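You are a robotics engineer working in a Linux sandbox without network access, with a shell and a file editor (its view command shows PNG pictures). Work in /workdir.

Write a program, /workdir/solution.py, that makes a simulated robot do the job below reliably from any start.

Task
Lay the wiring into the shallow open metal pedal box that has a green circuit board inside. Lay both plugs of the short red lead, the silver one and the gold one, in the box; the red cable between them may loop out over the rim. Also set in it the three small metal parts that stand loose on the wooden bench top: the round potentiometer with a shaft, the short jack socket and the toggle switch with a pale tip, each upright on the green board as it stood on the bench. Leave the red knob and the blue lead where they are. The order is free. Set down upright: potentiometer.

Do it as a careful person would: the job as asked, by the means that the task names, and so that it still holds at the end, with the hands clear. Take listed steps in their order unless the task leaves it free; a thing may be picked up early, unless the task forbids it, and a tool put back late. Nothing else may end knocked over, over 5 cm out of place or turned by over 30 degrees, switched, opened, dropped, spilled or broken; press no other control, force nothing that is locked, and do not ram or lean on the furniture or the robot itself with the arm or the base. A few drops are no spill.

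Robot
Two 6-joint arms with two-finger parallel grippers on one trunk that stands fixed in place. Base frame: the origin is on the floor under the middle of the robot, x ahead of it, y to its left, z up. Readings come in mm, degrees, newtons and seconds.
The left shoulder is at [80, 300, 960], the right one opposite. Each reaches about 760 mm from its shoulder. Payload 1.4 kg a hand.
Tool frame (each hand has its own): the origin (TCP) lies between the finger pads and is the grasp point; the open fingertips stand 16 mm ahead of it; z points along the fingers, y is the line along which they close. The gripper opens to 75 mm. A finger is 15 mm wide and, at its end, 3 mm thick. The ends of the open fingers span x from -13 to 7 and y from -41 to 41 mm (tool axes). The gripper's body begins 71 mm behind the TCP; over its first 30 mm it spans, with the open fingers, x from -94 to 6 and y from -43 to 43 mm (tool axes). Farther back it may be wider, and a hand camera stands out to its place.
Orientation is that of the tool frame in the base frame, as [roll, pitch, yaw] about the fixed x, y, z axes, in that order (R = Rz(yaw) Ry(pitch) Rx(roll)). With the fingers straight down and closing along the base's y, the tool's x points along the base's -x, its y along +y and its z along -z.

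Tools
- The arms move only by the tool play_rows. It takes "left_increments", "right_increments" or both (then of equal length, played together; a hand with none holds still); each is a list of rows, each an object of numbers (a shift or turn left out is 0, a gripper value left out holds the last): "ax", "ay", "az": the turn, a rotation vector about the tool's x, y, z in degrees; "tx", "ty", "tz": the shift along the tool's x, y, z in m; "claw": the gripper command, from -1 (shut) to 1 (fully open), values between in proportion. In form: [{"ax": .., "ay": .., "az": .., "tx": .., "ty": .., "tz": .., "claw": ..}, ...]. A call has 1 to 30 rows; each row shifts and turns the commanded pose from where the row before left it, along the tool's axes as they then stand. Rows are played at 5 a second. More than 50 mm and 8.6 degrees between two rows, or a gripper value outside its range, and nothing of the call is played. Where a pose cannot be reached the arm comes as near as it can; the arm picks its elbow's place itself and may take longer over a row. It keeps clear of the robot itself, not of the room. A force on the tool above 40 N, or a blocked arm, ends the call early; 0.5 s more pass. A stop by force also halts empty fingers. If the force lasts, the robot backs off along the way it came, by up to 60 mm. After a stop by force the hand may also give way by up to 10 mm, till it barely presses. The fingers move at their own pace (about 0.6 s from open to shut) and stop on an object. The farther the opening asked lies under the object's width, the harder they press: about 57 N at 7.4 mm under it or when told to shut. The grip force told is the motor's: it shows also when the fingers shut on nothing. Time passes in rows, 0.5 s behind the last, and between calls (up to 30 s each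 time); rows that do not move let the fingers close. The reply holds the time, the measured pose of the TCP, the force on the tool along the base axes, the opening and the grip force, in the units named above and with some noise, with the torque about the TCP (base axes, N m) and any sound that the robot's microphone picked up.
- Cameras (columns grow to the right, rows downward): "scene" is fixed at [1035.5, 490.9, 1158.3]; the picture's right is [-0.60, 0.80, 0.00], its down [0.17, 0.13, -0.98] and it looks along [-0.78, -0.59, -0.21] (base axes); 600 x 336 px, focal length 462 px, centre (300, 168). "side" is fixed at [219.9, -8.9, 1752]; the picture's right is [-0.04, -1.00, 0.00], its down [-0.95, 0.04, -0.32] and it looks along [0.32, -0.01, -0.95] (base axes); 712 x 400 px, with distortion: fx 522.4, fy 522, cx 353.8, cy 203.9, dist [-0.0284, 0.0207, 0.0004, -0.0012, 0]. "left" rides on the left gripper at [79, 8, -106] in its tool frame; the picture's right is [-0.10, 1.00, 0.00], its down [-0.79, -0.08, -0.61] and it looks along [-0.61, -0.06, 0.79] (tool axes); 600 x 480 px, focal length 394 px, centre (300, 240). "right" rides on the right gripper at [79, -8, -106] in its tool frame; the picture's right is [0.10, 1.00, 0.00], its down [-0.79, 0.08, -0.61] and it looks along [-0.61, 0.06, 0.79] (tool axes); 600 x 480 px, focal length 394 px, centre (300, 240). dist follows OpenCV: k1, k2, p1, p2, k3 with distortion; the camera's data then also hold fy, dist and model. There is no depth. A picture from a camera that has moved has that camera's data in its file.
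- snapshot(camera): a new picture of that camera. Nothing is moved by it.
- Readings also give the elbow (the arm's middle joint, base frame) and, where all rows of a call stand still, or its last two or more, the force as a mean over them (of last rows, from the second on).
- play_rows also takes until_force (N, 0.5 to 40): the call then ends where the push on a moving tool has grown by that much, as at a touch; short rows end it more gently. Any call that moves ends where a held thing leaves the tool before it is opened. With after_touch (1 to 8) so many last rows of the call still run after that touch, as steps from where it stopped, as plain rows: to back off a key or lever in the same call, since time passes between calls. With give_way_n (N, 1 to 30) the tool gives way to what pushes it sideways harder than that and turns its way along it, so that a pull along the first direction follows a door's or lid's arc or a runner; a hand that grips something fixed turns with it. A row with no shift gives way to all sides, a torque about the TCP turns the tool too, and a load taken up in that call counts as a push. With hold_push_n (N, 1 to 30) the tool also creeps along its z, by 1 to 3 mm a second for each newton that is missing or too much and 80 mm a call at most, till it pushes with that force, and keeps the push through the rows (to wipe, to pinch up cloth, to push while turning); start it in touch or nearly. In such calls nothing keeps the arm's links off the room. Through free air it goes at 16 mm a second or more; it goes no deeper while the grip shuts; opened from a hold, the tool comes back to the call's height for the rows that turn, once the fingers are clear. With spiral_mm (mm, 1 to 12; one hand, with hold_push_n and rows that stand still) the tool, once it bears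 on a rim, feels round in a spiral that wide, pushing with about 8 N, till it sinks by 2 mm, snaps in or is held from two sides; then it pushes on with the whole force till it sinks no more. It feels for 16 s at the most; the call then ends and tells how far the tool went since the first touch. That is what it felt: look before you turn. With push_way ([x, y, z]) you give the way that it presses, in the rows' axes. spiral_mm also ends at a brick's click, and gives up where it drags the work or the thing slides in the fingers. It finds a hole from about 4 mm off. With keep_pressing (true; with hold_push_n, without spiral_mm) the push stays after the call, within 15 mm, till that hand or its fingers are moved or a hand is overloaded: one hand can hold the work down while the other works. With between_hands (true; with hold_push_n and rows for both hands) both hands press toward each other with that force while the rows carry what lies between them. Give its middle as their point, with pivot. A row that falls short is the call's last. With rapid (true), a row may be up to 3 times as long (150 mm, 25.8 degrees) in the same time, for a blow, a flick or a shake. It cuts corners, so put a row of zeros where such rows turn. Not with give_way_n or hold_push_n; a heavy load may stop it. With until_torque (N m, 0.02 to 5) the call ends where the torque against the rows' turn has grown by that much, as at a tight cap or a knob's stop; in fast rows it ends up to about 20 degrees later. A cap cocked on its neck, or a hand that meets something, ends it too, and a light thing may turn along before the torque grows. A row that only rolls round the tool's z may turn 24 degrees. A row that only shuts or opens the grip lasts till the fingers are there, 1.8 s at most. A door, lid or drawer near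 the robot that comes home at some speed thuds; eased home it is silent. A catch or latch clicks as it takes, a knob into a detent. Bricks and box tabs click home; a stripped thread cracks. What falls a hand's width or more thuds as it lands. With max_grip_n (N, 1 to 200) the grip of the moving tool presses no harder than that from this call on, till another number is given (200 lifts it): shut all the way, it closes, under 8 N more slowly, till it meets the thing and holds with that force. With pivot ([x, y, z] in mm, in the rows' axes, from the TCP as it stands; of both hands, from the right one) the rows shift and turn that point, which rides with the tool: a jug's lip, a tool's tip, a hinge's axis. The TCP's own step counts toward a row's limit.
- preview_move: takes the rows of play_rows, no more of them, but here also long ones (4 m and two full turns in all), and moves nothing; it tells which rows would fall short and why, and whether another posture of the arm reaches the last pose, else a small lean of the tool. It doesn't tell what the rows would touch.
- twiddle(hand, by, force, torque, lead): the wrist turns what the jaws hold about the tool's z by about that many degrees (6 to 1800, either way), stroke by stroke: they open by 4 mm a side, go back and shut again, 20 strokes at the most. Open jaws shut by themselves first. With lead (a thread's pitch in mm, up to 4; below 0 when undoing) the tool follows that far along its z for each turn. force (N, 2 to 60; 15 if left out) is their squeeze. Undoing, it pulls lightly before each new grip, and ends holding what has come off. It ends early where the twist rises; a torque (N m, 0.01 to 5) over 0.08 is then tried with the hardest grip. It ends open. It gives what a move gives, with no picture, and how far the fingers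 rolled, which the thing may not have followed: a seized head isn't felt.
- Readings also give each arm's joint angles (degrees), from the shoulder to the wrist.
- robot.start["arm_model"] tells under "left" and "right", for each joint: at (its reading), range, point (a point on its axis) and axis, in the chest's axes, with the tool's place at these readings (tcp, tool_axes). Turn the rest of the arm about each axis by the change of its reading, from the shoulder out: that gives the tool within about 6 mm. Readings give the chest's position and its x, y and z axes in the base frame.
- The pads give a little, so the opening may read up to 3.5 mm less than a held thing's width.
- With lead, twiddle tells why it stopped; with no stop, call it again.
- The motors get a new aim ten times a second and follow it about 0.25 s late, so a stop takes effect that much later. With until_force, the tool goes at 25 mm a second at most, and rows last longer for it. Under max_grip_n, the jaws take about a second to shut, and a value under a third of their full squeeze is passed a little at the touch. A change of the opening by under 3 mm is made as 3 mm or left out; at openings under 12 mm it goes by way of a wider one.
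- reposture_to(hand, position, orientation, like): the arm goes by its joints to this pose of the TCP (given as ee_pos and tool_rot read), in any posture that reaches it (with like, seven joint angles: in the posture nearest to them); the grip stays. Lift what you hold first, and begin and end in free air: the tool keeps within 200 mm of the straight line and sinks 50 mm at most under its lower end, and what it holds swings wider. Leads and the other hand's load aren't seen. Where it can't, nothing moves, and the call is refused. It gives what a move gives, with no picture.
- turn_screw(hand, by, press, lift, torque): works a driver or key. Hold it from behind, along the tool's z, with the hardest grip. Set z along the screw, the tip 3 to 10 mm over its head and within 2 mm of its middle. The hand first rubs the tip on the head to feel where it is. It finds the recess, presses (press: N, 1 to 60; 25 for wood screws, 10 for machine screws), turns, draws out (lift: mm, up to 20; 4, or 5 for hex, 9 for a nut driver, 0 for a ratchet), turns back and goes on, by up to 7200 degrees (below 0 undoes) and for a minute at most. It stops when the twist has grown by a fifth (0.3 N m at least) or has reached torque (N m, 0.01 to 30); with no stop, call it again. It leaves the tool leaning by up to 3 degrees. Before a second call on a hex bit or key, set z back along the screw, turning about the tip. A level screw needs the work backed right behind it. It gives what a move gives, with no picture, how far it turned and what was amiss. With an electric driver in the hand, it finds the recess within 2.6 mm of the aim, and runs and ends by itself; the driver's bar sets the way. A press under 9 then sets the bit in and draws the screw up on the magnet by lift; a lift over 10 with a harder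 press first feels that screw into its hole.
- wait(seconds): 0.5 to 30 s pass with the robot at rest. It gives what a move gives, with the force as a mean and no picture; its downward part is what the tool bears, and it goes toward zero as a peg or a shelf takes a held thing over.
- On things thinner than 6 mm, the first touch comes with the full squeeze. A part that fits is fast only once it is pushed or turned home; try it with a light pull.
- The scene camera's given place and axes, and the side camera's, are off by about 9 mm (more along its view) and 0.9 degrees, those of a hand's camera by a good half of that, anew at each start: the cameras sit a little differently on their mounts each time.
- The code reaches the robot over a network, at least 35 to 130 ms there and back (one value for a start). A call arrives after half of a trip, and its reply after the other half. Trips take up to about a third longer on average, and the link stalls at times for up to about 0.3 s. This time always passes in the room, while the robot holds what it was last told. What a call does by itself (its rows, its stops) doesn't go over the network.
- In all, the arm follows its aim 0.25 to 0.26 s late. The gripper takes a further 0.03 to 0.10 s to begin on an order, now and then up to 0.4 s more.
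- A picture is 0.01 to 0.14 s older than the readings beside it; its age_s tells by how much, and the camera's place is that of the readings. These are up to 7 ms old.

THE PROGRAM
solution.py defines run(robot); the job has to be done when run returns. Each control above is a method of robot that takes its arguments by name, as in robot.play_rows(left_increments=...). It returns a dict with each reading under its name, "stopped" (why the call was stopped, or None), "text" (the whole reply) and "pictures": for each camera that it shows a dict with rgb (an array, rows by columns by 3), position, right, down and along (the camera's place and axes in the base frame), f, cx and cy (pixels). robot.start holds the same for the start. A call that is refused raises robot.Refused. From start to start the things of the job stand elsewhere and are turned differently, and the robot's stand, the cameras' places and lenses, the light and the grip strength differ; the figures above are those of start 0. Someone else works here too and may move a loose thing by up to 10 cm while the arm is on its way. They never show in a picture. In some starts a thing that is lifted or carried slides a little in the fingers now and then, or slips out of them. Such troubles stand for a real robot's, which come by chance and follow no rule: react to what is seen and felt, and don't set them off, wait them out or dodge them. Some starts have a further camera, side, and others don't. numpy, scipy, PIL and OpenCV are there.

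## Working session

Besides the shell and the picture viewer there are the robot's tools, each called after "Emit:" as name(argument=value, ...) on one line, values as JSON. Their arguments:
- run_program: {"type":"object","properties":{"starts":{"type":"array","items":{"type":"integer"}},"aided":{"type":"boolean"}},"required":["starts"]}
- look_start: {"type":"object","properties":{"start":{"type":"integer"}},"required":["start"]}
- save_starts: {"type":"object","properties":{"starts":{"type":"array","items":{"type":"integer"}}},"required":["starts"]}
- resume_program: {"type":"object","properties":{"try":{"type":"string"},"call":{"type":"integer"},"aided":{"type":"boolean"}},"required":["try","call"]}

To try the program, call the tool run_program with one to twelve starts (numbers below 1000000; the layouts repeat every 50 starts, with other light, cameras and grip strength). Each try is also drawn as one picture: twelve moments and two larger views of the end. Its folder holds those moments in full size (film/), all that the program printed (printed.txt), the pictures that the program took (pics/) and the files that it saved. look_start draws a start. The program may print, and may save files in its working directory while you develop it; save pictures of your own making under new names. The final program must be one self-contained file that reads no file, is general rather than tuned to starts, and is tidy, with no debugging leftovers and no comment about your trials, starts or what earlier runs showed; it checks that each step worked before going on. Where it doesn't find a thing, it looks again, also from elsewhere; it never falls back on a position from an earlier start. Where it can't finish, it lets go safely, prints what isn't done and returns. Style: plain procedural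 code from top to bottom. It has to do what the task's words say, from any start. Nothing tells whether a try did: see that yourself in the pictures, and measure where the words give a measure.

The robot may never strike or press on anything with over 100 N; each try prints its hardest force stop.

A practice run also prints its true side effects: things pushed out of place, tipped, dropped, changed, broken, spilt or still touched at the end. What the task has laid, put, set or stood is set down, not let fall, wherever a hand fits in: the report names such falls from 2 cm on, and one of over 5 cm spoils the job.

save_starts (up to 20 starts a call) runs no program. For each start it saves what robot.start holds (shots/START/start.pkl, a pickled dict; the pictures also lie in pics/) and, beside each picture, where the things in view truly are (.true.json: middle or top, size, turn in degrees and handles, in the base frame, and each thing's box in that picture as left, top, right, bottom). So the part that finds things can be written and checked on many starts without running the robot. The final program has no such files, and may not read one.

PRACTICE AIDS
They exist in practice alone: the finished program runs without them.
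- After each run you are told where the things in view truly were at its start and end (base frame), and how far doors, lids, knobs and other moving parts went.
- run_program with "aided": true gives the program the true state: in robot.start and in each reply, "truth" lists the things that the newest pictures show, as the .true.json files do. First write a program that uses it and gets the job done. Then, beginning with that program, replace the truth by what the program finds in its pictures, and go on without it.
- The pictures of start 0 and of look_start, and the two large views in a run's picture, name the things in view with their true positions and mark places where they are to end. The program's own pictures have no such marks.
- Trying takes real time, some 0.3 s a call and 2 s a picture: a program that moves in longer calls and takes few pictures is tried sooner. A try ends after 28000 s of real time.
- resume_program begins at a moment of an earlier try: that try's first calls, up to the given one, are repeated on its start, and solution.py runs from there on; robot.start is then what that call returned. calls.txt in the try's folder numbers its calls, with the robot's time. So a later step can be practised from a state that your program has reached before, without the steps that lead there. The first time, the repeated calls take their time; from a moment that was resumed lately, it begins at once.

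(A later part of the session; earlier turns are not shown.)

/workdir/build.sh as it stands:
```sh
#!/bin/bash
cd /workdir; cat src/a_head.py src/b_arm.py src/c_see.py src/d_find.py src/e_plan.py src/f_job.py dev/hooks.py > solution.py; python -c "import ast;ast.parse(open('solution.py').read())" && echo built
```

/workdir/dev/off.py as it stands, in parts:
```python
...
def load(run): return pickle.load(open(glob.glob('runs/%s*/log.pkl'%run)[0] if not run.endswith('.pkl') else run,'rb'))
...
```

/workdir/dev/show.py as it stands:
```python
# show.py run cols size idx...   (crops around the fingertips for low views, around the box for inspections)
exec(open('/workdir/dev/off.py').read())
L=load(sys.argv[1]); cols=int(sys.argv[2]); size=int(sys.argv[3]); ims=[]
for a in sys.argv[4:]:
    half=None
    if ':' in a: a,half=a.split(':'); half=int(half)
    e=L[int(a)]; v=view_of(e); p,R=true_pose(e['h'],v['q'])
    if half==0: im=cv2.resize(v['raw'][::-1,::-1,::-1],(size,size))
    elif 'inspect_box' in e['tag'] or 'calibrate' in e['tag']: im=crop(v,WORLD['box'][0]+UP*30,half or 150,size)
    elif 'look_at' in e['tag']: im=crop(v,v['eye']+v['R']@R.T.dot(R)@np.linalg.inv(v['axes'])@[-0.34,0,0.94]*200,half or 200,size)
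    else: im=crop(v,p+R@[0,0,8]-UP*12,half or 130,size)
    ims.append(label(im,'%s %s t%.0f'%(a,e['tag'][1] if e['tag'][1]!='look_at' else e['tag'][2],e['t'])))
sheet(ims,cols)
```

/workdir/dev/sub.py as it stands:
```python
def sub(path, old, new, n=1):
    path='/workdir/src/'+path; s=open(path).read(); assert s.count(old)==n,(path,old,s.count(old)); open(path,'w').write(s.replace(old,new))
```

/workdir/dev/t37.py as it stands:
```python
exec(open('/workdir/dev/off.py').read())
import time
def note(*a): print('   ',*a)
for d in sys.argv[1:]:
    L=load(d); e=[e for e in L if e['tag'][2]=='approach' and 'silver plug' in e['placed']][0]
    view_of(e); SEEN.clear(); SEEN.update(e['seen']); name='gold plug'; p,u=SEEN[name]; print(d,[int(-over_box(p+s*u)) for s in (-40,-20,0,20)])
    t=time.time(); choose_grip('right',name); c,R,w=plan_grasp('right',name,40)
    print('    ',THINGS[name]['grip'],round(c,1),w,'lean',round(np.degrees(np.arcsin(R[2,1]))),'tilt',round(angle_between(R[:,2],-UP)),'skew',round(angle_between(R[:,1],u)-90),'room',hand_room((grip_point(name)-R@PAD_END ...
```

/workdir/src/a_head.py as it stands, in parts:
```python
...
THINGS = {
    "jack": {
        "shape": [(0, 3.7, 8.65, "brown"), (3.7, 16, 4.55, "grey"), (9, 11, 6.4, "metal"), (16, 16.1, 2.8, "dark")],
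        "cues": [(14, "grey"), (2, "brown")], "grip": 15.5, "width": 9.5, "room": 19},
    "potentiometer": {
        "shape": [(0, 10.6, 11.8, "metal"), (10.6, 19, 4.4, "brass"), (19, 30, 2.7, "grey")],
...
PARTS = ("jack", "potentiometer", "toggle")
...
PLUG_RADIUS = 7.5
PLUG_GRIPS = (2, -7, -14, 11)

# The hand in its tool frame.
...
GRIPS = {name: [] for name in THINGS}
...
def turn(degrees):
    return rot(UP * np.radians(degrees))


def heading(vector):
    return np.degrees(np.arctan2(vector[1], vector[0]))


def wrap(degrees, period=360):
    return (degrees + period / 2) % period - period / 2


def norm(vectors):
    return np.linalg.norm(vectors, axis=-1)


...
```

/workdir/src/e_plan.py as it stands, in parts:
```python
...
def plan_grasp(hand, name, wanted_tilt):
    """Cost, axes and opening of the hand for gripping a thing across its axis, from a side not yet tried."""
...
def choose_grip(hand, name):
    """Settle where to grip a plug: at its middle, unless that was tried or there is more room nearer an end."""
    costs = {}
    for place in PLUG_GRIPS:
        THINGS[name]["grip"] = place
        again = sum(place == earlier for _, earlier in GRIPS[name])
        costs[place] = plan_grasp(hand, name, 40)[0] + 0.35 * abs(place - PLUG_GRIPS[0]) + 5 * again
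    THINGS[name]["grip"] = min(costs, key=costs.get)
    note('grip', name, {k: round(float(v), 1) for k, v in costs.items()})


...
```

View /workdir/m1.png

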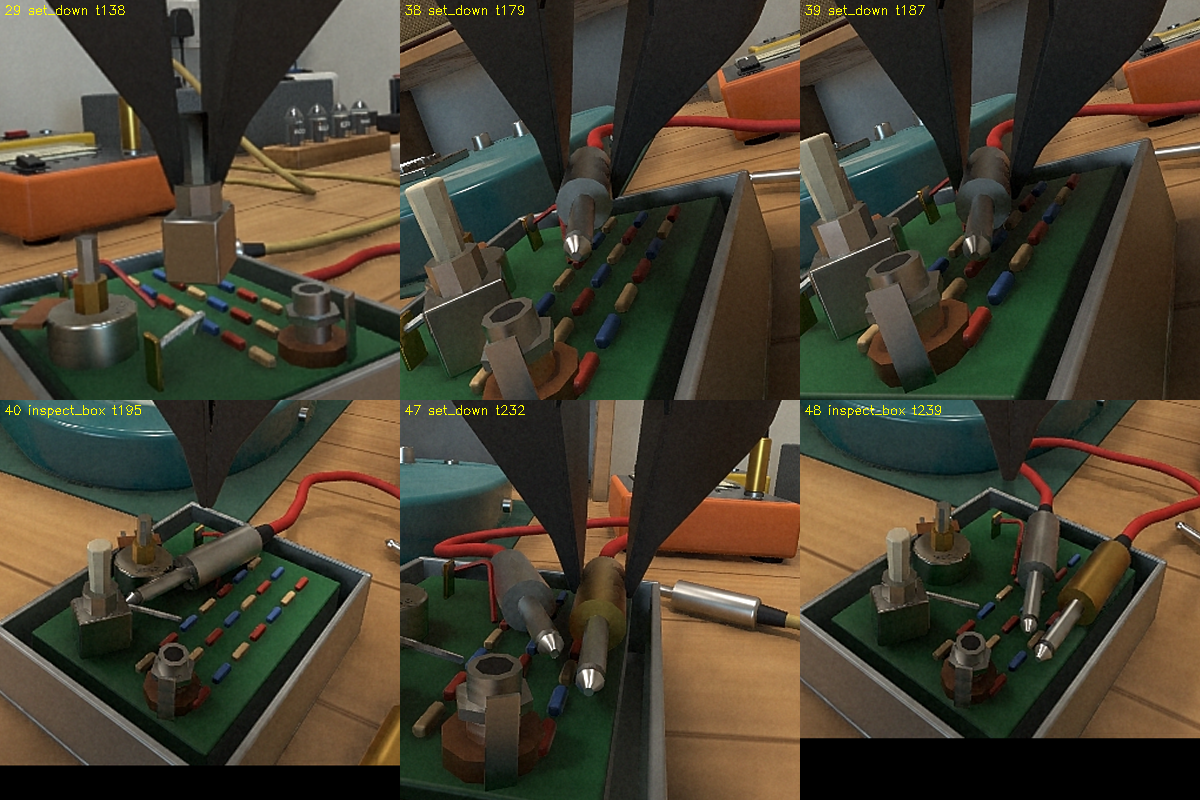

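View /workdir/m.png

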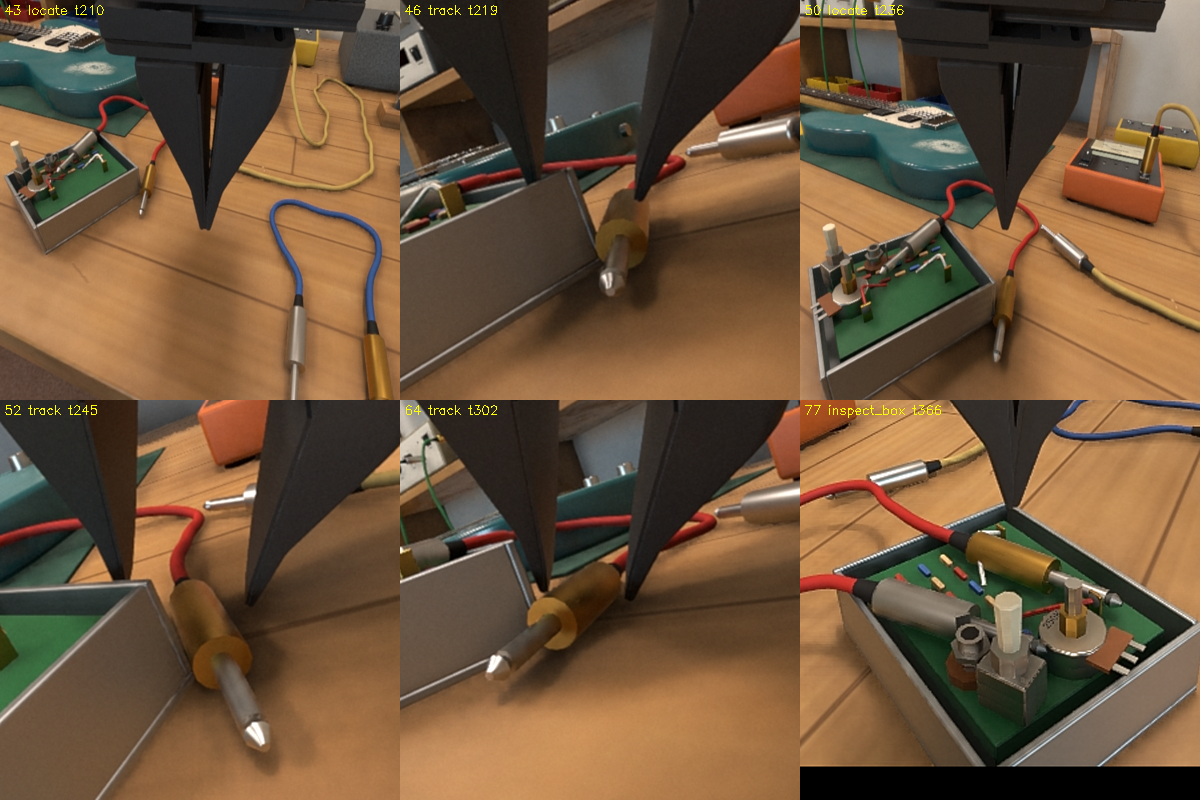

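```bash
cd /workdir && cat > /tmp/ed5.py <<'E'
exec(open('/workdir/dev/sub.py').read())
sub('a_head.py','PLUG_GRIPS = (2, -7, -14, 11)\n','PLUG_GRIPS = {2: 15, -7: 15, -14: 15, 11: 15, -36: 6.5}\n')
sub('e_plan.py','''    for place in PLUG_GRIPS:
        THINGS[name]["grip"] = place
        again = sum(place == earlier for _, earlier in GRIPS[name])
        costs[place] = plan_grasp(hand, name, 40)[0] + 0.35 * abs(place - PLUG_GRIPS[0]) + 5 * again
    THINGS[name]["grip"] = min(costs, key=costs.get)
''','''    for place, width in PLUG_GRIPS.items():
        THINGS[name].update(grip=place, width=width)
        again = sum(place == earlier for _, earlier in GRIPS[name])
        costs[place] = plan_grasp(hand, name, 40)[0] + 0.3 * abs(place - 2) + 6 * again
    place = min(costs, key=costs.get)
    THINGS[name].update(grip=place, width=PLUG_GRIPS[place])
''')
E
python /tmp/ed5.py; ./build.sh; python dev/t37.py 026_start65 023_start60 019_start29 027_start79 027_start115 027_start116 027_start110 028_start129 | cut -c1-110
cat > dev/t40.py <<'E'
exec(open('/workdir/dev/off.py').read())
rows=[]
for d in sorted(sum([glob.glob('runs/%s*'%a) for a in sys.argv[1:]],[])):
    if not os.path.exists(d+'/log.pkl'): continue
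    L=load(d.split('/')[1])
    try:
        i=[i for i,e in enumerate(L) if 'silver plug' in e['placed'] and e['tag'][2]=='inspect_box'][0]
        j=[i for i,e in enumerate(L) if 'silver plug' in e['placed'] and e['tag'][2]=='approach'][0]
    except IndexError: continue
    a,b=L[i]['seen'],L[j]['seen']; p,u=a['silver plug']; R=turn(heading(u)); g,w=b['gold plug']
    s0=[e for e in L[:i] if 'silver plug' in e['seen']][0]['seen']['silver plug'][0]
    push=max(norm((b[n][0]-a[n][0])[:2]) for n in PARTS if n in a and n in b)
    rows.append((wrap(heading(b['silver plug'][1])-heading(u)),d[5:],heading(u),(p-s0)[:2],((g-p)@R)[:2],wrap(heading(w)-heading(u)),push,((b['silver plug'][0]-p)@R)[:2]))
for r in sorted(rows,key=lambda r:r[0]): print('%4.0f %-13s head %3.0f move %s gold at %s rel head %3.0f push %2.0f shift %s'%(r[0],r[1],r[2],np.round(r[3]),np.round(r[4]),r[5],r[6],np.round(r[7])))
E
python dev/t40.py 019 022 023 024 026 027 028
```

```text
built
026_start65 [45, 28, 10, 17]
    grip gold plug {2: 39.0, -7: 17.2, -14: 11.9, 11: 41.5, -36: 12.0}
     -14 7.1 37 lean 0 tilt 42 skew 4 room [3.3] 1.84 0.7271728432709708
023_start60 [11, 13, 25, 38]
    grip gold plug {2: 22.7, -7: 41.8, -14: 58.1, 11: 16.1, -36: 42.8}
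     11 13.4 37 lean 24 tilt 49 skew -7 room [3.9] 1.61 2.0684396967225105
019_start29 [13, 6, 15, 23]
    grip gold plug {2: 48.7, -7: 61.7, -14: 72.4, 11: 40.8, -36: 44.3}
     11 38.1 24 lean 24 tilt 47 skew -4 room [-0.4] 1.77 -9.767336185961932
027_start79 [37, 20, 9, 19]
    grip gold plug {2: 48.5, -7: 42.7, -14: 21.3, 11: 48.0, -36: 12.0}
     -36 0.6 28.5 lean 0 tilt 40 skew 1 room [9.] 1.78 0.730557919541944
027_start115 [38, 23, 18, 32]
    grip gold plug {2: 14.0, -7: 18.2, -14: 15.7, 11: 17.1, -36: 11.6}
     -36 0.2 28.5 lean 0 tilt 40 skew 1 room [9.5] 1.77 1.1593921618449556
027_start116 [32, 27, 21, 15]
    grip gold plug {2: 13.7, -7: 13.4, -14: 13.9, 11: 20.8, -36: 12.8}
     -36 1.4 28.5 lean 0 tilt 42 skew 2 room [8.1] 1.54 0.7888060715724468
027_start110 [18, 25, 37, 48]
    grip gold plug {2: 10.9, -7: 15.1, -14: 19.4, 11: 12.1, -36: 18.4}
     2 10.9 37 lean 24 tilt 49 skew -7 room [6.4] 1.77 2.5479922673523827
028_start129 [34, 21, 9, 23]
    grip gold plug {2: 41.8, -7: 37.3, -14: 20.3, 11: 34.0, -36: 13.3}
     -36 1.9 28.5 lean 0 tilt 40 skew 0 room [7.3] 1.77 2.5699407926542506
 -32 028_start166  head  12 move [130. 108.] gold at [-54. -64.] rel head -23 push 18 shift [4. 9.]
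 -29 026_start66   head   7 move [131. 109.] gold at [-44. -86.] rel head -12 push 11 shift [-1.  4.]
 -29 019_start25   head  12 move [100. 109.] gold at [-45. -97.] rel head  -7 push  1 shift [-1.  3.]
  -9 024_start61   head   9 move [144. 139.] gold at [-13. -78.] rel head   2 push  3 shift [ 3. -9.]
  -8 027_start110  head  15 move [ 96. 179.] gold at [  6. -87.] rel head   8 push  2 shift [8. 1.]
  -8 023_start60   head  17 move [ 96. 180.] gold at [ -0. -76.] rel head   2 push  3 shift [ 6. -1.]
  -8 026_start65   head  25 move [ 85. 147.] gold at [-29. -89.] rel head   5 push  3 shift [-10.   0.]
  -7 026_start111  head   9 move [144. 144.] gold at [-13. -74.] rel head   3 push  2 shift [-0. -2.]
  -5 028_start67   head   6 move [ 63. 145.] gold at [   4. -113.] rel head  20 push  1 shift [ 0. -3.]
  -5 028_start68   head  15 move [ 88. 151.] gold at [  3. -90.] rel head  13 push  2 shift [-3. -4.]
  -5 023_start58   head  33 move [ 73. 151.] gold at [-14. -85.] rel head   7 push  3 shift [-8. -5.]
  -4 027_start79   head  24 move [ 83. 140.] gold at [-18. -90.] rel head   9 push  3 shift [-5. -1.]
  -3 026_start175  head  15 move [103. 113.] gold at [-17. -72.] rel head   1 push  5 shift [ 0. -2.]
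  -3 023_start75   head  24 move [105. 112.] gold at [-18. -69.] rel head  -0 push  4 shift [ 0. -1.]
  -3 022_start75   head  15 move [103. 115.] gold at [ -7. -85.] rel head   7 push  1 shift [ 0. -1.]
  -3 024_start104  head  15 move [ 78. 113.] gold at [-10. -80.] rel head   6 push  2 shift [-1.  1.]
  -3 028_start70   head  -8 move [ 30. 108.] gold at [  20. -116.] rel head  28 push 19 shift [3. 3.]
  -2 023_start54   head  11 move [ 78. 112.] gold at [  1. -81.] rel head   6 push  3 shift [-1.  1.]
  -2 027_start116  head  12 move [131. 111.] gold at [-22. -62.] rel head  -0 push  3 shift [3. 4.]
  -1 027_start225  head  14 move [103. 116.] gold at [ -4. -72.] rel head   5 push  2 shift [5. 2.]
  -1 027_start109  head  12 move [102. 114.] gold at [-11. -73.] rel head   5 push  4 shift [-0. -2.]
  -1 022_start54   head  13 move [ 80. 113.] gold at [ -9. -78.] rel head   6 push  2 shift [-0. -0.]
  -1 024_start63   head  20 move [ 48. 137.] gold at [  1. -97.] rel head  16 push  2 shift [-1. -1.]
  -0 024_start125  head  12 move [105. 112.] gold at [-17. -72.] rel head   3 push  3 shift [ 1. -2.]
  -0 023_start30   head  16 move [ 50. 134.] gold at [   7. -103.] rel head  18 push  2 shift [3. 1.]
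  -0 022_start30   head  16 move [ 51. 131.] gold at [  4. -99.] rel head  17 push  3 shift [3. 1.]
   0 019_start26   head  11 move [  4. 169.] gold at [  23. -116.] rel head  27 push  1 shift [-0.  2.]
   0 019_start27   head -14 move [ 61. 119.] gold at [  21. -111.] rel head  27 push  3 shift [-0.  3.]
   0 019_start50   head  -2 move [ 61. 149.] gold at [  19. -115.] rel head  29 push  2 shift [ 0. -0.]
   0 024_start58   head  30 move [ 71. 153.] gold at [ -3. -82.] rel head  10 push  2 shift [-6. -3.]
   1 027_start115  head  -3 move [107. 146.] gold at [  5. -98.] rel head  19 push  3 shift [ 1. -1.]
   1 026_start108  head  29 move [ 68. 150.] gold at [ -1. -83.] rel head  13 push  3 shift [ 1. -2.]
   1 023_start59   head  17 move [105. 114.] gold at [-14. -67.] rel head   5 push  4 shift [ 2. -1.]
   1 028_start129  head   3 move [100. 139.] gold at [ -2. -91.] rel head  15 push  4 shift [ 1. -1.]
   2 024_start62   head   6 move [ 40. 120.] gold at [  15. -107.] rel head  22 push  2 shift [ 1. -4.]
   2 022_start51   head  10 move [ 41. 166.] gold at [  17. -109.] rel head  25 push  2 shift [0. 1.]
   4 019_start52   head  14 move [105.  84.] gold at [ -4. -47.] rel head  -4 push 11 shift [3. 3.]
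   4 022_start56   head   1 move [-12. 160.] gold at [  37. -130.] rel head  39 push  1 shift [-0. -2.]
   4 022_start53   head  19 move [ 34. 155.] gold at [  7. -97.] rel head  22 push  1 shift [ 0. -1.]
   4 026_start64   head  28 move [  2. 197.] gold at [  18. -103.] rel head  25 push  2 shift [-1. -2.]
   6 028_start71   head  -8 move [114. 141.] gold at [  18. -100.] rel head  24 push  1 shift [ 2. -2.]
   8 019_start29   head  26 move [ 79. 138.] gold at [  7. -77.] rel head  14 push  2 shift [-5. -8.]
```

```bash
cd /workdir && python - <<'E'
exec(open('/workdir/dev/off.py').read())
for d in ('028_start166','026_start66','027_start116','028_start70'):
    L=load(d); print(d)
    for i,e in enumerate(L):
        if e['h']=='right' and i>25 and 'gold plug' not in e['placed'] and e['tag'][1] in('set_down','look_at'):
            T={t['name']:t for t in e['truth']}
            print('  ',i,e['tag'][1:3],*[(n[-11:],[int(x) for x in T[n]['centre']],T[n].get('tilt')) for n in('red lead silver plug','red lead gold plug','spare toggle','spare jack') if n in T])
E
python dev/show.py 028_start166 3 400 38:0 39:0 40:0; cp m.png m1.png; grep -n "inspect\|=====" runs/028_start70/notes.txt | cut -c1-130
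```

```text
028_start166
   32 ['look_at', 'find'] ('silver plug', [463, -185, 867], 90) ('d gold plug', [463, -245, 867], 90) ('pare toggle', [554, -65, 908], 0) ('spare jack', [537, -84, 896], 0)
   33 ['look_at', 'find'] ('silver plug', [463, -185, 867], 90) ('d gold plug', [463, -245, 867], 90) ('pare toggle', [554, -65, 908], 0) ('spare jack', [537, -84, 896], 0)
   34 ['look_at', 'locate'] ('silver plug', [463, -185, 867], 90) ('d gold plug', [463, -245, 867], 90) ('pare toggle', [554, -65, 908], 0) ('spare jack', [537, -84, 896], 0)
   35 ['look_at', 'locate'] ('silver plug', [463, -185, 867], 90) ('d gold plug', [463, -245, 867], 90) ('pare toggle', [554, -65, 908], 0) ('spare jack', [537, -84, 896], 0)
   38 ['set_down', 'put_in'] ('silver plug', [591, -85, 907], 86) ('d gold plug', [539, -170, 868], 84) ('pare toggle', [554, -64, 908], 0) ('spare jack', [537, -84, 896], 0)
   39 ['set_down', 'put_in'] ('silver plug', [594, -82, 897], 87) ('d gold plug', [540, -169, 868], 86) ('pare toggle', [554, -64, 908], 0) ('spare jack', [537, -84, 896], 0)
   40 ['look_at', 'inspect_box'] ('silver plug', [591, -66, 896], 91) ('d gold plug', [553, -147, 868], 88) ('pare toggle', [544, -52, 908], 0) ('spare jack', [537, -84, 896], 0)
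   41 ['look_at', 'locate'] ('silver plug', [591, -66, 896], 91) ('d gold plug', [553, -147, 868], 88) ('pare toggle', [544, -52, 908], 0) ('spare jack', [537, -84, 896], 0)
   46 ['set_down', 'put_in'] ('silver plug', [590, -76, 895], 90) ('d gold plug', [586, -104, 913], 86) ('pare toggle', [544, -52, 908], 0) ('spare jack', [537, -84, 896], 0)
   47 ['set_down', 'put_in'] ('silver plug', [592, -82, 897], 92) ('d gold plug', [585, -104, 896], 88) ('pare toggle', [544, -52, 908], 0) ('spare jack', [537, -84, 896], 0)
026_start66
   34 ['look_at', 'find'] ('silver plug', [463, -185, 867], 90) ('d gold plug', [463, -245, 867], 90) ('pare toggle', [537, -72, 908], 0) ('spare jack', [594, -49, 896], 0)
   35 ['look_at', 'find'] ('silver plug', [463, -185, 867], 90) ('d gold plug', [463, -245, 867], 90) ('pare toggle', [537, -72, 908], 0) ('spare jack', [594, -49, 896], 0)
   36 ['look_at', 'locate'] ('silver plug', [463, -185, 867], 90) ('d gold plug', [463, -245, 867], 90) ('pare toggle', [537, -72, 908], 0) ('spare jack', [594, -49, 896], 0)
   37 ['look_at', 'locate'] ('silver plug', [463, -185, 867], 90) ('d gold plug', [463, -245, 867], 90) ('pare toggle', [537, -72, 908], 0) ('spare jack', [594, -49, 896], 0)
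   40 ['set_down', 'put_in'] ('silver plug', [592, -84, 908], 87) ('d gold plug', [549, -180, 868], 85) ('pare toggle', [537, -72, 908], 0) ('spare jack', [594, -49, 896], 0)
   41 ['set_down', 'put_in'] ('silver plug', [593, -80, 896], 89) ('d gold plug', [549, -179, 868], 87) ('pare toggle', [537, -72, 908], 0) ('spare jack', [594, -49, 896], 0)
   42 ['look_at', 'inspect_box'] ('silver plug', [590, -70, 896], 91) ('d gold plug', [562, -163, 868], 90) ('pare toggle', [537, -72, 908], 0) ('spare jack', [594, -49, 896], 0)
   43 ['look_at', 'inspect_box'] ('silver plug', [590, -70, 896], 91) ('d gold plug', [562, -163, 868], 90) ('pare toggle', [537, -72, 908], 0) ('spare jack', [594, -49, 896], 0)
   44 ['look_at', 'locate'] ('silver plug', [590, -70, 896], 91) ('d gold plug', [562, -163, 868], 90) ('pare toggle', [537, -72, 908], 0) ('spare jack', [594, -49, 896], 0)
   48 ['set_down', 'put_in'] ('silver plug', [588, -69, 896], 90) ('d gold plug', [583, -100, 910], 89) ('pare toggle', [537, -72, 908], 0) ('spare jack', [594, -49, 896], 0)
   49 ['set_down', 'put_in'] ('silver plug', [588, -70, 896], 90) ('d gold plug', [581, -101, 895], 90) ('pare toggle', [537, -72, 908], 0) ('spare jack', [594, -49, 896], 0)
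027_start116
   33 ['look_at', 'find'] ('silver plug', [463, -185, 867], 90) ('d gold plug', [463, -245, 867], 90) ('pare toggle', [552, -65, 908], 0) ('spare jack', [535, -84, 896], 0)
   34 ['look_at', 'find'] ('silver plug', [463, -185, 867], 90) ('d gold plug', [463, -245, 867], 90) ('pare toggle', [552, -65, 908], 0) ('spare jack', [535, -84, 896], 0)
   35 ['look_at', 'locate'] ('silver plug', [463, -185, 867], 90) ('d gold plug', [463, -245, 867], 90) ('pare toggle', [552, -65, 908], 0) ('spare jack', [535, -84, 896], 0)
   36 ['look_at', 'locate'] ('silver plug', [463, -185, 867], 90) ('d gold plug', [463, -245, 867], 90) ('pare toggle', [552, -65, 908], 0) ('spare jack', [535, -84, 896], 0)
   39 ['set_down', 'put_in'] ('silver plug', [590, -80, 909], 87) ('d gold plug', [588, -141, 868], 87) ('pare toggle', [553, -63, 908], 0) ('spare jack', [537, -82, 896], 0)
   40 ['set_down', 'put_in'] ('silver plug', [594, -78, 897], 88) ('d gold plug', [589, -140, 868], 87) ('pare toggle', [554, -63, 908], 0) ('spare jack', [537, -82, 896], 0)
   41 ['look_at', 'inspect_box'] ('silver plug', [593, -74, 897], 92) ('d gold plug', [591, -137, 868], 90) ('pare toggle', [554, -63, 908], 0) ('spare jack', [537, -82, 896], 0)
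   42 ['look_at', 'inspect_box'] ('silver plug', [593, -74, 897], 92) ('d gold plug', [591, -137, 868], 90) ('pare toggle', [554, -63, 908], 0) ('spare jack', [537, -82, 896], 0)
   43 ['look_at', 'locate'] ('silver plug', [593, -74, 897], 92) ('d gold plug', [591, -137, 868], 90) ('pare toggle', [554, -63, 908], 0) ('spare jack', [537, -82, 896], 0)
   49 ['look_at', 'inspect_box'] ('silver plug', [593, -75, 897], 92) ('d gold plug', [591, -137, 868], 90) ('pare toggle', [553, -63, 908], 0) ('spare jack', [537, -83, 896], 0)
   50 ['look_at', 'inspect_box'] ('silver plug', [593, -75, 897], 92) ('d gold plug', [591, -137, 868], 90) ('pare toggle', [553, -63, 908], 0) ('spare jack', [537, -83, 896], 0)
   51 ['look_at', 'locate'] ('silver plug', [593, -75, 897], 92) ('d gold plug', [591, -137, 868], 90) ('pare toggle', [553, -63, 908], 0) ('spare jack', [537, -83, 896], 0)
   56 ['set_down', 'put_in'] ('silver plug', [591, -72, 896], 90) ('d gold plug', [593, -104, 913], 86) ('pare toggle', [553, -63, 908], 0) ('spare jack', [537, -83, 896], 0)
   57 ['set_down', 'put_in'] ('silver plug', [591, -74, 896], 90) ('d gold plug', [591, -103, 895], 90) ('pare toggle', [553, -63, 908], 0) ('spare jack', [537, -83, 896], 0)
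028_start70
   34 ['look_at', 'find'] ('silver plug', [513, -135, 867], 90) ('d gold plug', [513, -195, 867], 90) ('pare toggle', [575, 44, 908], 0) ('spare jack', [553, 3, 896], 0)
   35 ['look_at', 'locate'] ('silver plug', [513, -135, 867], 90) ('d gold plug', [513, -195, 867], 90) ('pare toggle', [575, 44, 908], 0) ('spare jack', [553, 3, 896], 0)
   36 ['look_at', 'locate'] ('silver plug', [513, -135, 867], 90) ('d gold plug', [513, -195, 867], 90) ('pare toggle', [575, 44, 908], 0) ('spare jack', [553, 3, 896], 0)
   39 ['set_down', 'put_in'] ('silver plug', [547, -26, 911], 89) ('d gold plug', [548, -151, 868], 87) ('pare toggle', [575, 44, 908], 0) ('spare jack', [553, 3, 896], 0)
   40 ['set_down', 'put_in'] ('silver plug', [548, -25, 898], 90) ('d gold plug', [549, -146, 868], 90) ('pare toggle', [575, 44, 908], 0) ('spare jack', [553, 3, 896], 0)
   41 ['look_at', 'inspect_box'] ('silver plug', [547, -23, 896], 91) ('d gold plug', [549, -146, 868], 90) ('pare toggle', [575, 44, 908], 0) ('spare jack', [553, 3, 896], 0)
   42 ['look_at', 'locate'] ('silver plug', [547, -23, 896], 91) ('d gold plug', [549, -146, 868], 90) ('pare toggle', [575, 44, 908], 0) ('spare jack', [553, 3, 896], 0)
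   45 ['set_down', 'put_in'] ('silver plug', [554, -23, 896], 89) ('d gold plug', [551, -43, 910], 86) ('pare toggle', [575, 44, 908], 0) ('spare jack', [553, 3, 896], 0)
   46 ['set_down', 'put_in'] ('silver plug', [554, -24, 896], 90) ('d gold plug', [549, -45, 896], 86) ('pare toggle', [575, 44, 908], 0) ('spare jack', [553, 3, 896], 0)
3:[9] ===== jack 46.2 25
28:[20] inspect jack 0 [11.3 -9.6  0.9] 0.57 | err [11.8 -7.8  0.4] tilt 0 yaw 179.0
29:[20] ===== potentiometer 90.7 57
45:[26] inspect jack 0 [ 2.6 -2.   1.5] 0.61 | err [14.3 -9.8  1.9] tilt 0 yaw 179.0
46:[26] inspect potentiometer 0 [15.2 -9.1  0.8] 0.54 | err [18.8 -9.5  0.3] tilt 0 yaw -174.0
47:[26] ===== toggle 122.6 80
64:[33] inspect jack 0 [ 1.3 -0.4  0.1] 0.63 | err [ 15.7 -10.1   2. ] tilt 0 yaw 179.0
65:[33] inspect potentiometer 0 [-0.1 -0.6  0.8] 0.56 | err [18.8 -9.9  1.1] tilt 0 yaw -174.0
66:[33] inspect toggle 0 [15.6 -6.2  2.5] 0.48 | err [18.1 -8.   2. ] tilt 0 yaw -47.0
67:[33] ===== silver plug 161.5 105
86:[41] inspect jack 0 [-13.3  11.5  -2.4] 0.54 | err [ 2.3  1.3 -0.4] tilt 0 yaw 179.0
87:[41] inspect potentiometer 0 [-16.2  11.8  -1.6] 0.55 | err [ 2.4  1.7 -0.5] tilt 0 yaw -174.0
88:[41] inspect toggle 0 [-16.9   9.9  -2.4] 0.46 | err [ 1.2  1.7 -0.5] tilt 0 yaw -47.0
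89:[41] inspect silver plug 0 [ 2.5  2.5 -1.1] 0.57 | err [ 3.4  1.3 -1.1] tilt 91 yaw -97.0
90:[41] ===== gold plug 199.6 131
106:[47] inspect jack 0 [-3.8 -2.4  1.4] 0.55 | err [-1.5 -2.1  1. ] tilt 0 yaw 179.0
107:[47] inspect potentiometer 0 [-2.5 -1.9  0. ] 0.53 | err [-0.1 -1.2 -0.5] tilt 0 yaw -174.0
108:[47] inspect toggle 0 [-2.5 -2.6 -0. ] 0.38 | err [-0.4 -1.9 -0.5] tilt 0 yaw -47.0
109:[47] inspect silver plug 0 [ 5.9  4.7 -0.5] 0.56 | err [ 1.4  0.  -1.4] tilt 90 yaw 79.0
110:[47] inspect gold plug 0 [-1.8  2.5 -1.3] 0.66 | err [ 0.7 -0.7 -1.3] tilt 90 yaw 65.0
```

View /workdir/m1.png

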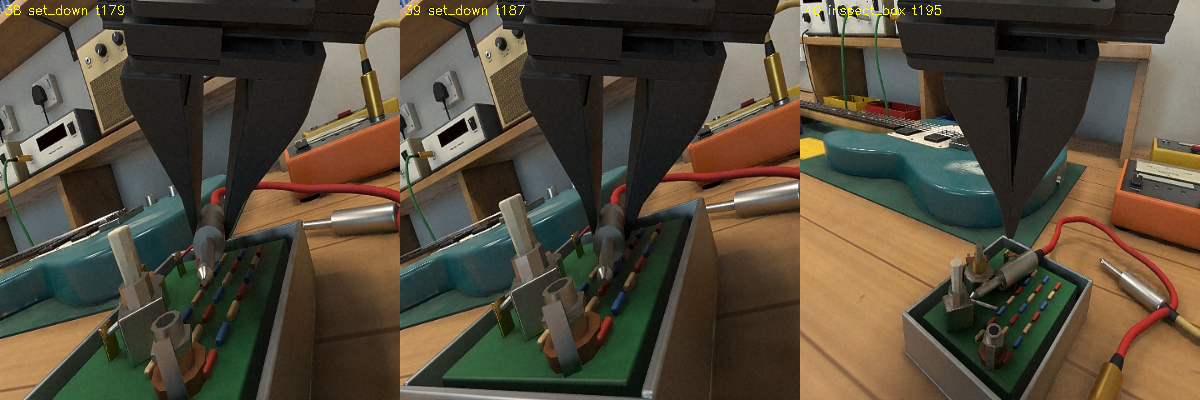

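```bash
cd /workdir && sed -n 1,68p runs/028_start70/notes.txt | cut -c1-170 | grep -v "survey\|track\|at grasp\|closed\|layout"; python dev/show.py 028_start70 4 300 17:0 18:0 19 20 26 33 41 47
```

```text
[4] calibrated right 4 5 [ 5.5 -1.5 -5.4] [-0.  -0.2 -0.1  2.  -2.5 -0.9 -0.2 -0.5  0.5  1.8  0.1 -0.2  0. ] 2.39
[9] calibrated left 4 5 [ 0.3 -2.8  1.7] [ 0.  -1.4 -0.   3.1  2.4  1.9  0.4  0.1  0.3  6.   0.2 -0.1 -0.3] 2.37
[9] ===== jack 46.2 25
[11] locate toggle 0 [655.8 155.1 859.3] [0. 0. 1.] 0.65 | err [ 4.3  4.9 -0.7] tilt 0 yaw -39.0
[12] box 74 True [-0.7  1.9 -0.3] [ 0.4 -0.2  0.2]
[12] locate potentiometer 0 [543.5 131.7 859.5] [0. 0. 1.] 0.52 | err [ 1.   0.2 -0.5] tilt 0 yaw -162.0
[13] locate jack 0 [673.2 312.6 859.8] [0. 0. 1.] 0.72 | err [ 8.1  6.1 -0.2] tilt 0 yaw -149.0
[13] grasp jack tilt 36 42 az 1 w 31.5 lean 0 cost 1.4
[14] grasp jack tilt 36 42 az 1 w 31.5 lean 0 cost 1.4
[15] grasp jack tilt 36 42 az 1 w 31.5 lean 0 cost 1.4
[18] load jack 1 [-0.  -0.4 -1. ] [ 0. -0.  1.] 2 0.52 7.7 | err [-0.2 -2.7  0.3] tilt 2 yaw 180.0
[18] box 58 True [-2.  -2.2  1.1] [-0.2 -0.2 -0.3]
[18] release jack tilt 44 az -31 miss 0
[18] touched [ 0.1 -0.3  1.2]
[19] load jack 1 [-0.1 -0.1  0.2] [-0.  0.  1.] 2 0.56 7.7 | err [ 0.2  0.3 -1.5] tilt 3 yaw 180.0
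[19]    truth | err [ 1.5  0.8 -3.5] tilt 3 yaw 180.0
[20] box 11 False [-9.3  9.3 10.3] [ 0.4 -8.3  2.1]
[20] inspect jack 0 [11.3 -9.6  0.9] 0.57 | err [11.8 -7.8  0.4] tilt 0 yaw 179.0
[20] ===== potentiometer 90.7 57
[21] box 65 False [-6.1  5.8 -0.5] [ 0.3 -0.3  0.2]
[21] locate potentiometer 0 [544.1 134.1 859.3] [0. 0. 1.] 0.54 | err [ 0.4  0.3 -0.7] tilt 0 yaw -162.0
[21] grasp potentiometer tilt 36 36 az -19 w 28 lean 0 cost 0.0
[24] load potentiometer 1 [ 0.6 -0.4 -0.4] [-0. -0.  1.] 2 0.57 4.9 | err [-1.3 -4.3 -2.4] tilt 2 yaw -173.0
[24] box 48 True [-3.2 -4.1 -1. ] [-0.1 -0.3 -0.5]
[24] release potentiometer tilt 38 az -29 miss 0
[24] touched [-1.4  0.3 -2.1]
[25] load potentiometer 1 [ 0.2 -0.  -0. ] [-0. -0.  1.] 0 0.56 4.9 | err [ 1.3 -0.2 -2.3] tilt 1 yaw -174.0
[25]    truth | err [ 3.6 -0.3 -0.5] tilt 1 yaw -174.0
[26] box 15 False [-9.8  9.8 12.5] [-6.7 -1.3 -1.9]
[26] inspect jack 0 [ 2.6 -2.   1.5] 0.61 | err [14.3 -9.8  1.9] tilt 0 yaw 179.0
[26] inspect potentiometer 0 [15.2 -9.1  0.8] 0.54 | err [18.8 -9.5  0.3] tilt 0 yaw -174.0
[26] ===== toggle 122.6 80
[27] locate toggle 0 [656.  155.  859.7] [0. 0. 1.] 0.64 | err [ 1.7  7.5 -0.3] tilt 0 yaw -39.0
[27] grasp toggle tilt 38 42 az -14 w 29.5 lean 0 cost 0.92
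[30] load toggle 1 [ 1.1 -1.  -0.7] [-0.  0.  1.] 1 0.56 6.5 | err [-1.   2.6 -0.4] tilt 2 yaw -43.0
[30] box 37 True [-4.2  4.1  0.9] [ 0.4 -0.3  0.4]
[31] load toggle 1 [-0.4 -0.3  0. ] [-0.  0.  1.] 1 0.56 6.5 | err [ 4.3 -0.1 -1.7] tilt 4 yaw -48.0
[31] box 39 True [ 2.   1.3 -0.6] [ 0.3 -0.1 -0. ]
[31] release toggle tilt 44 az -22 miss 1
[31] touched [-1.1  0.5 -1.1]
[32] load toggle 1 [-0.9  0.5  0.1] [0. 0. 1.] 1 0.56 6.5 | err [ 1.4 -1.7 -1.9] tilt 2 yaw -47.0
[32]    truth | err [ 3.5 -2.8 -1.5] tilt 2 yaw -47.0
[33] box 15 False [-22.1  16.2  22.8] [ 0.3 -5.2  0.2]
[33] inspect jack 0 [ 1.3 -0.4  0.1] 0.63 | err [ 15.7 -10.1   2. ] tilt 0 yaw 179.0
[33] inspect potentiometer 0 [-0.1 -0.6  0.8] 0.56 | err [18.8 -9.9  1.1] tilt 0 yaw -174.0
[33] inspect toggle 0 [15.6 -6.2  2.5] 0.48 | err [18.1 -8.   2. ] tilt 0 yaw -47.0
[33] ===== silver plug 161.5 105
```

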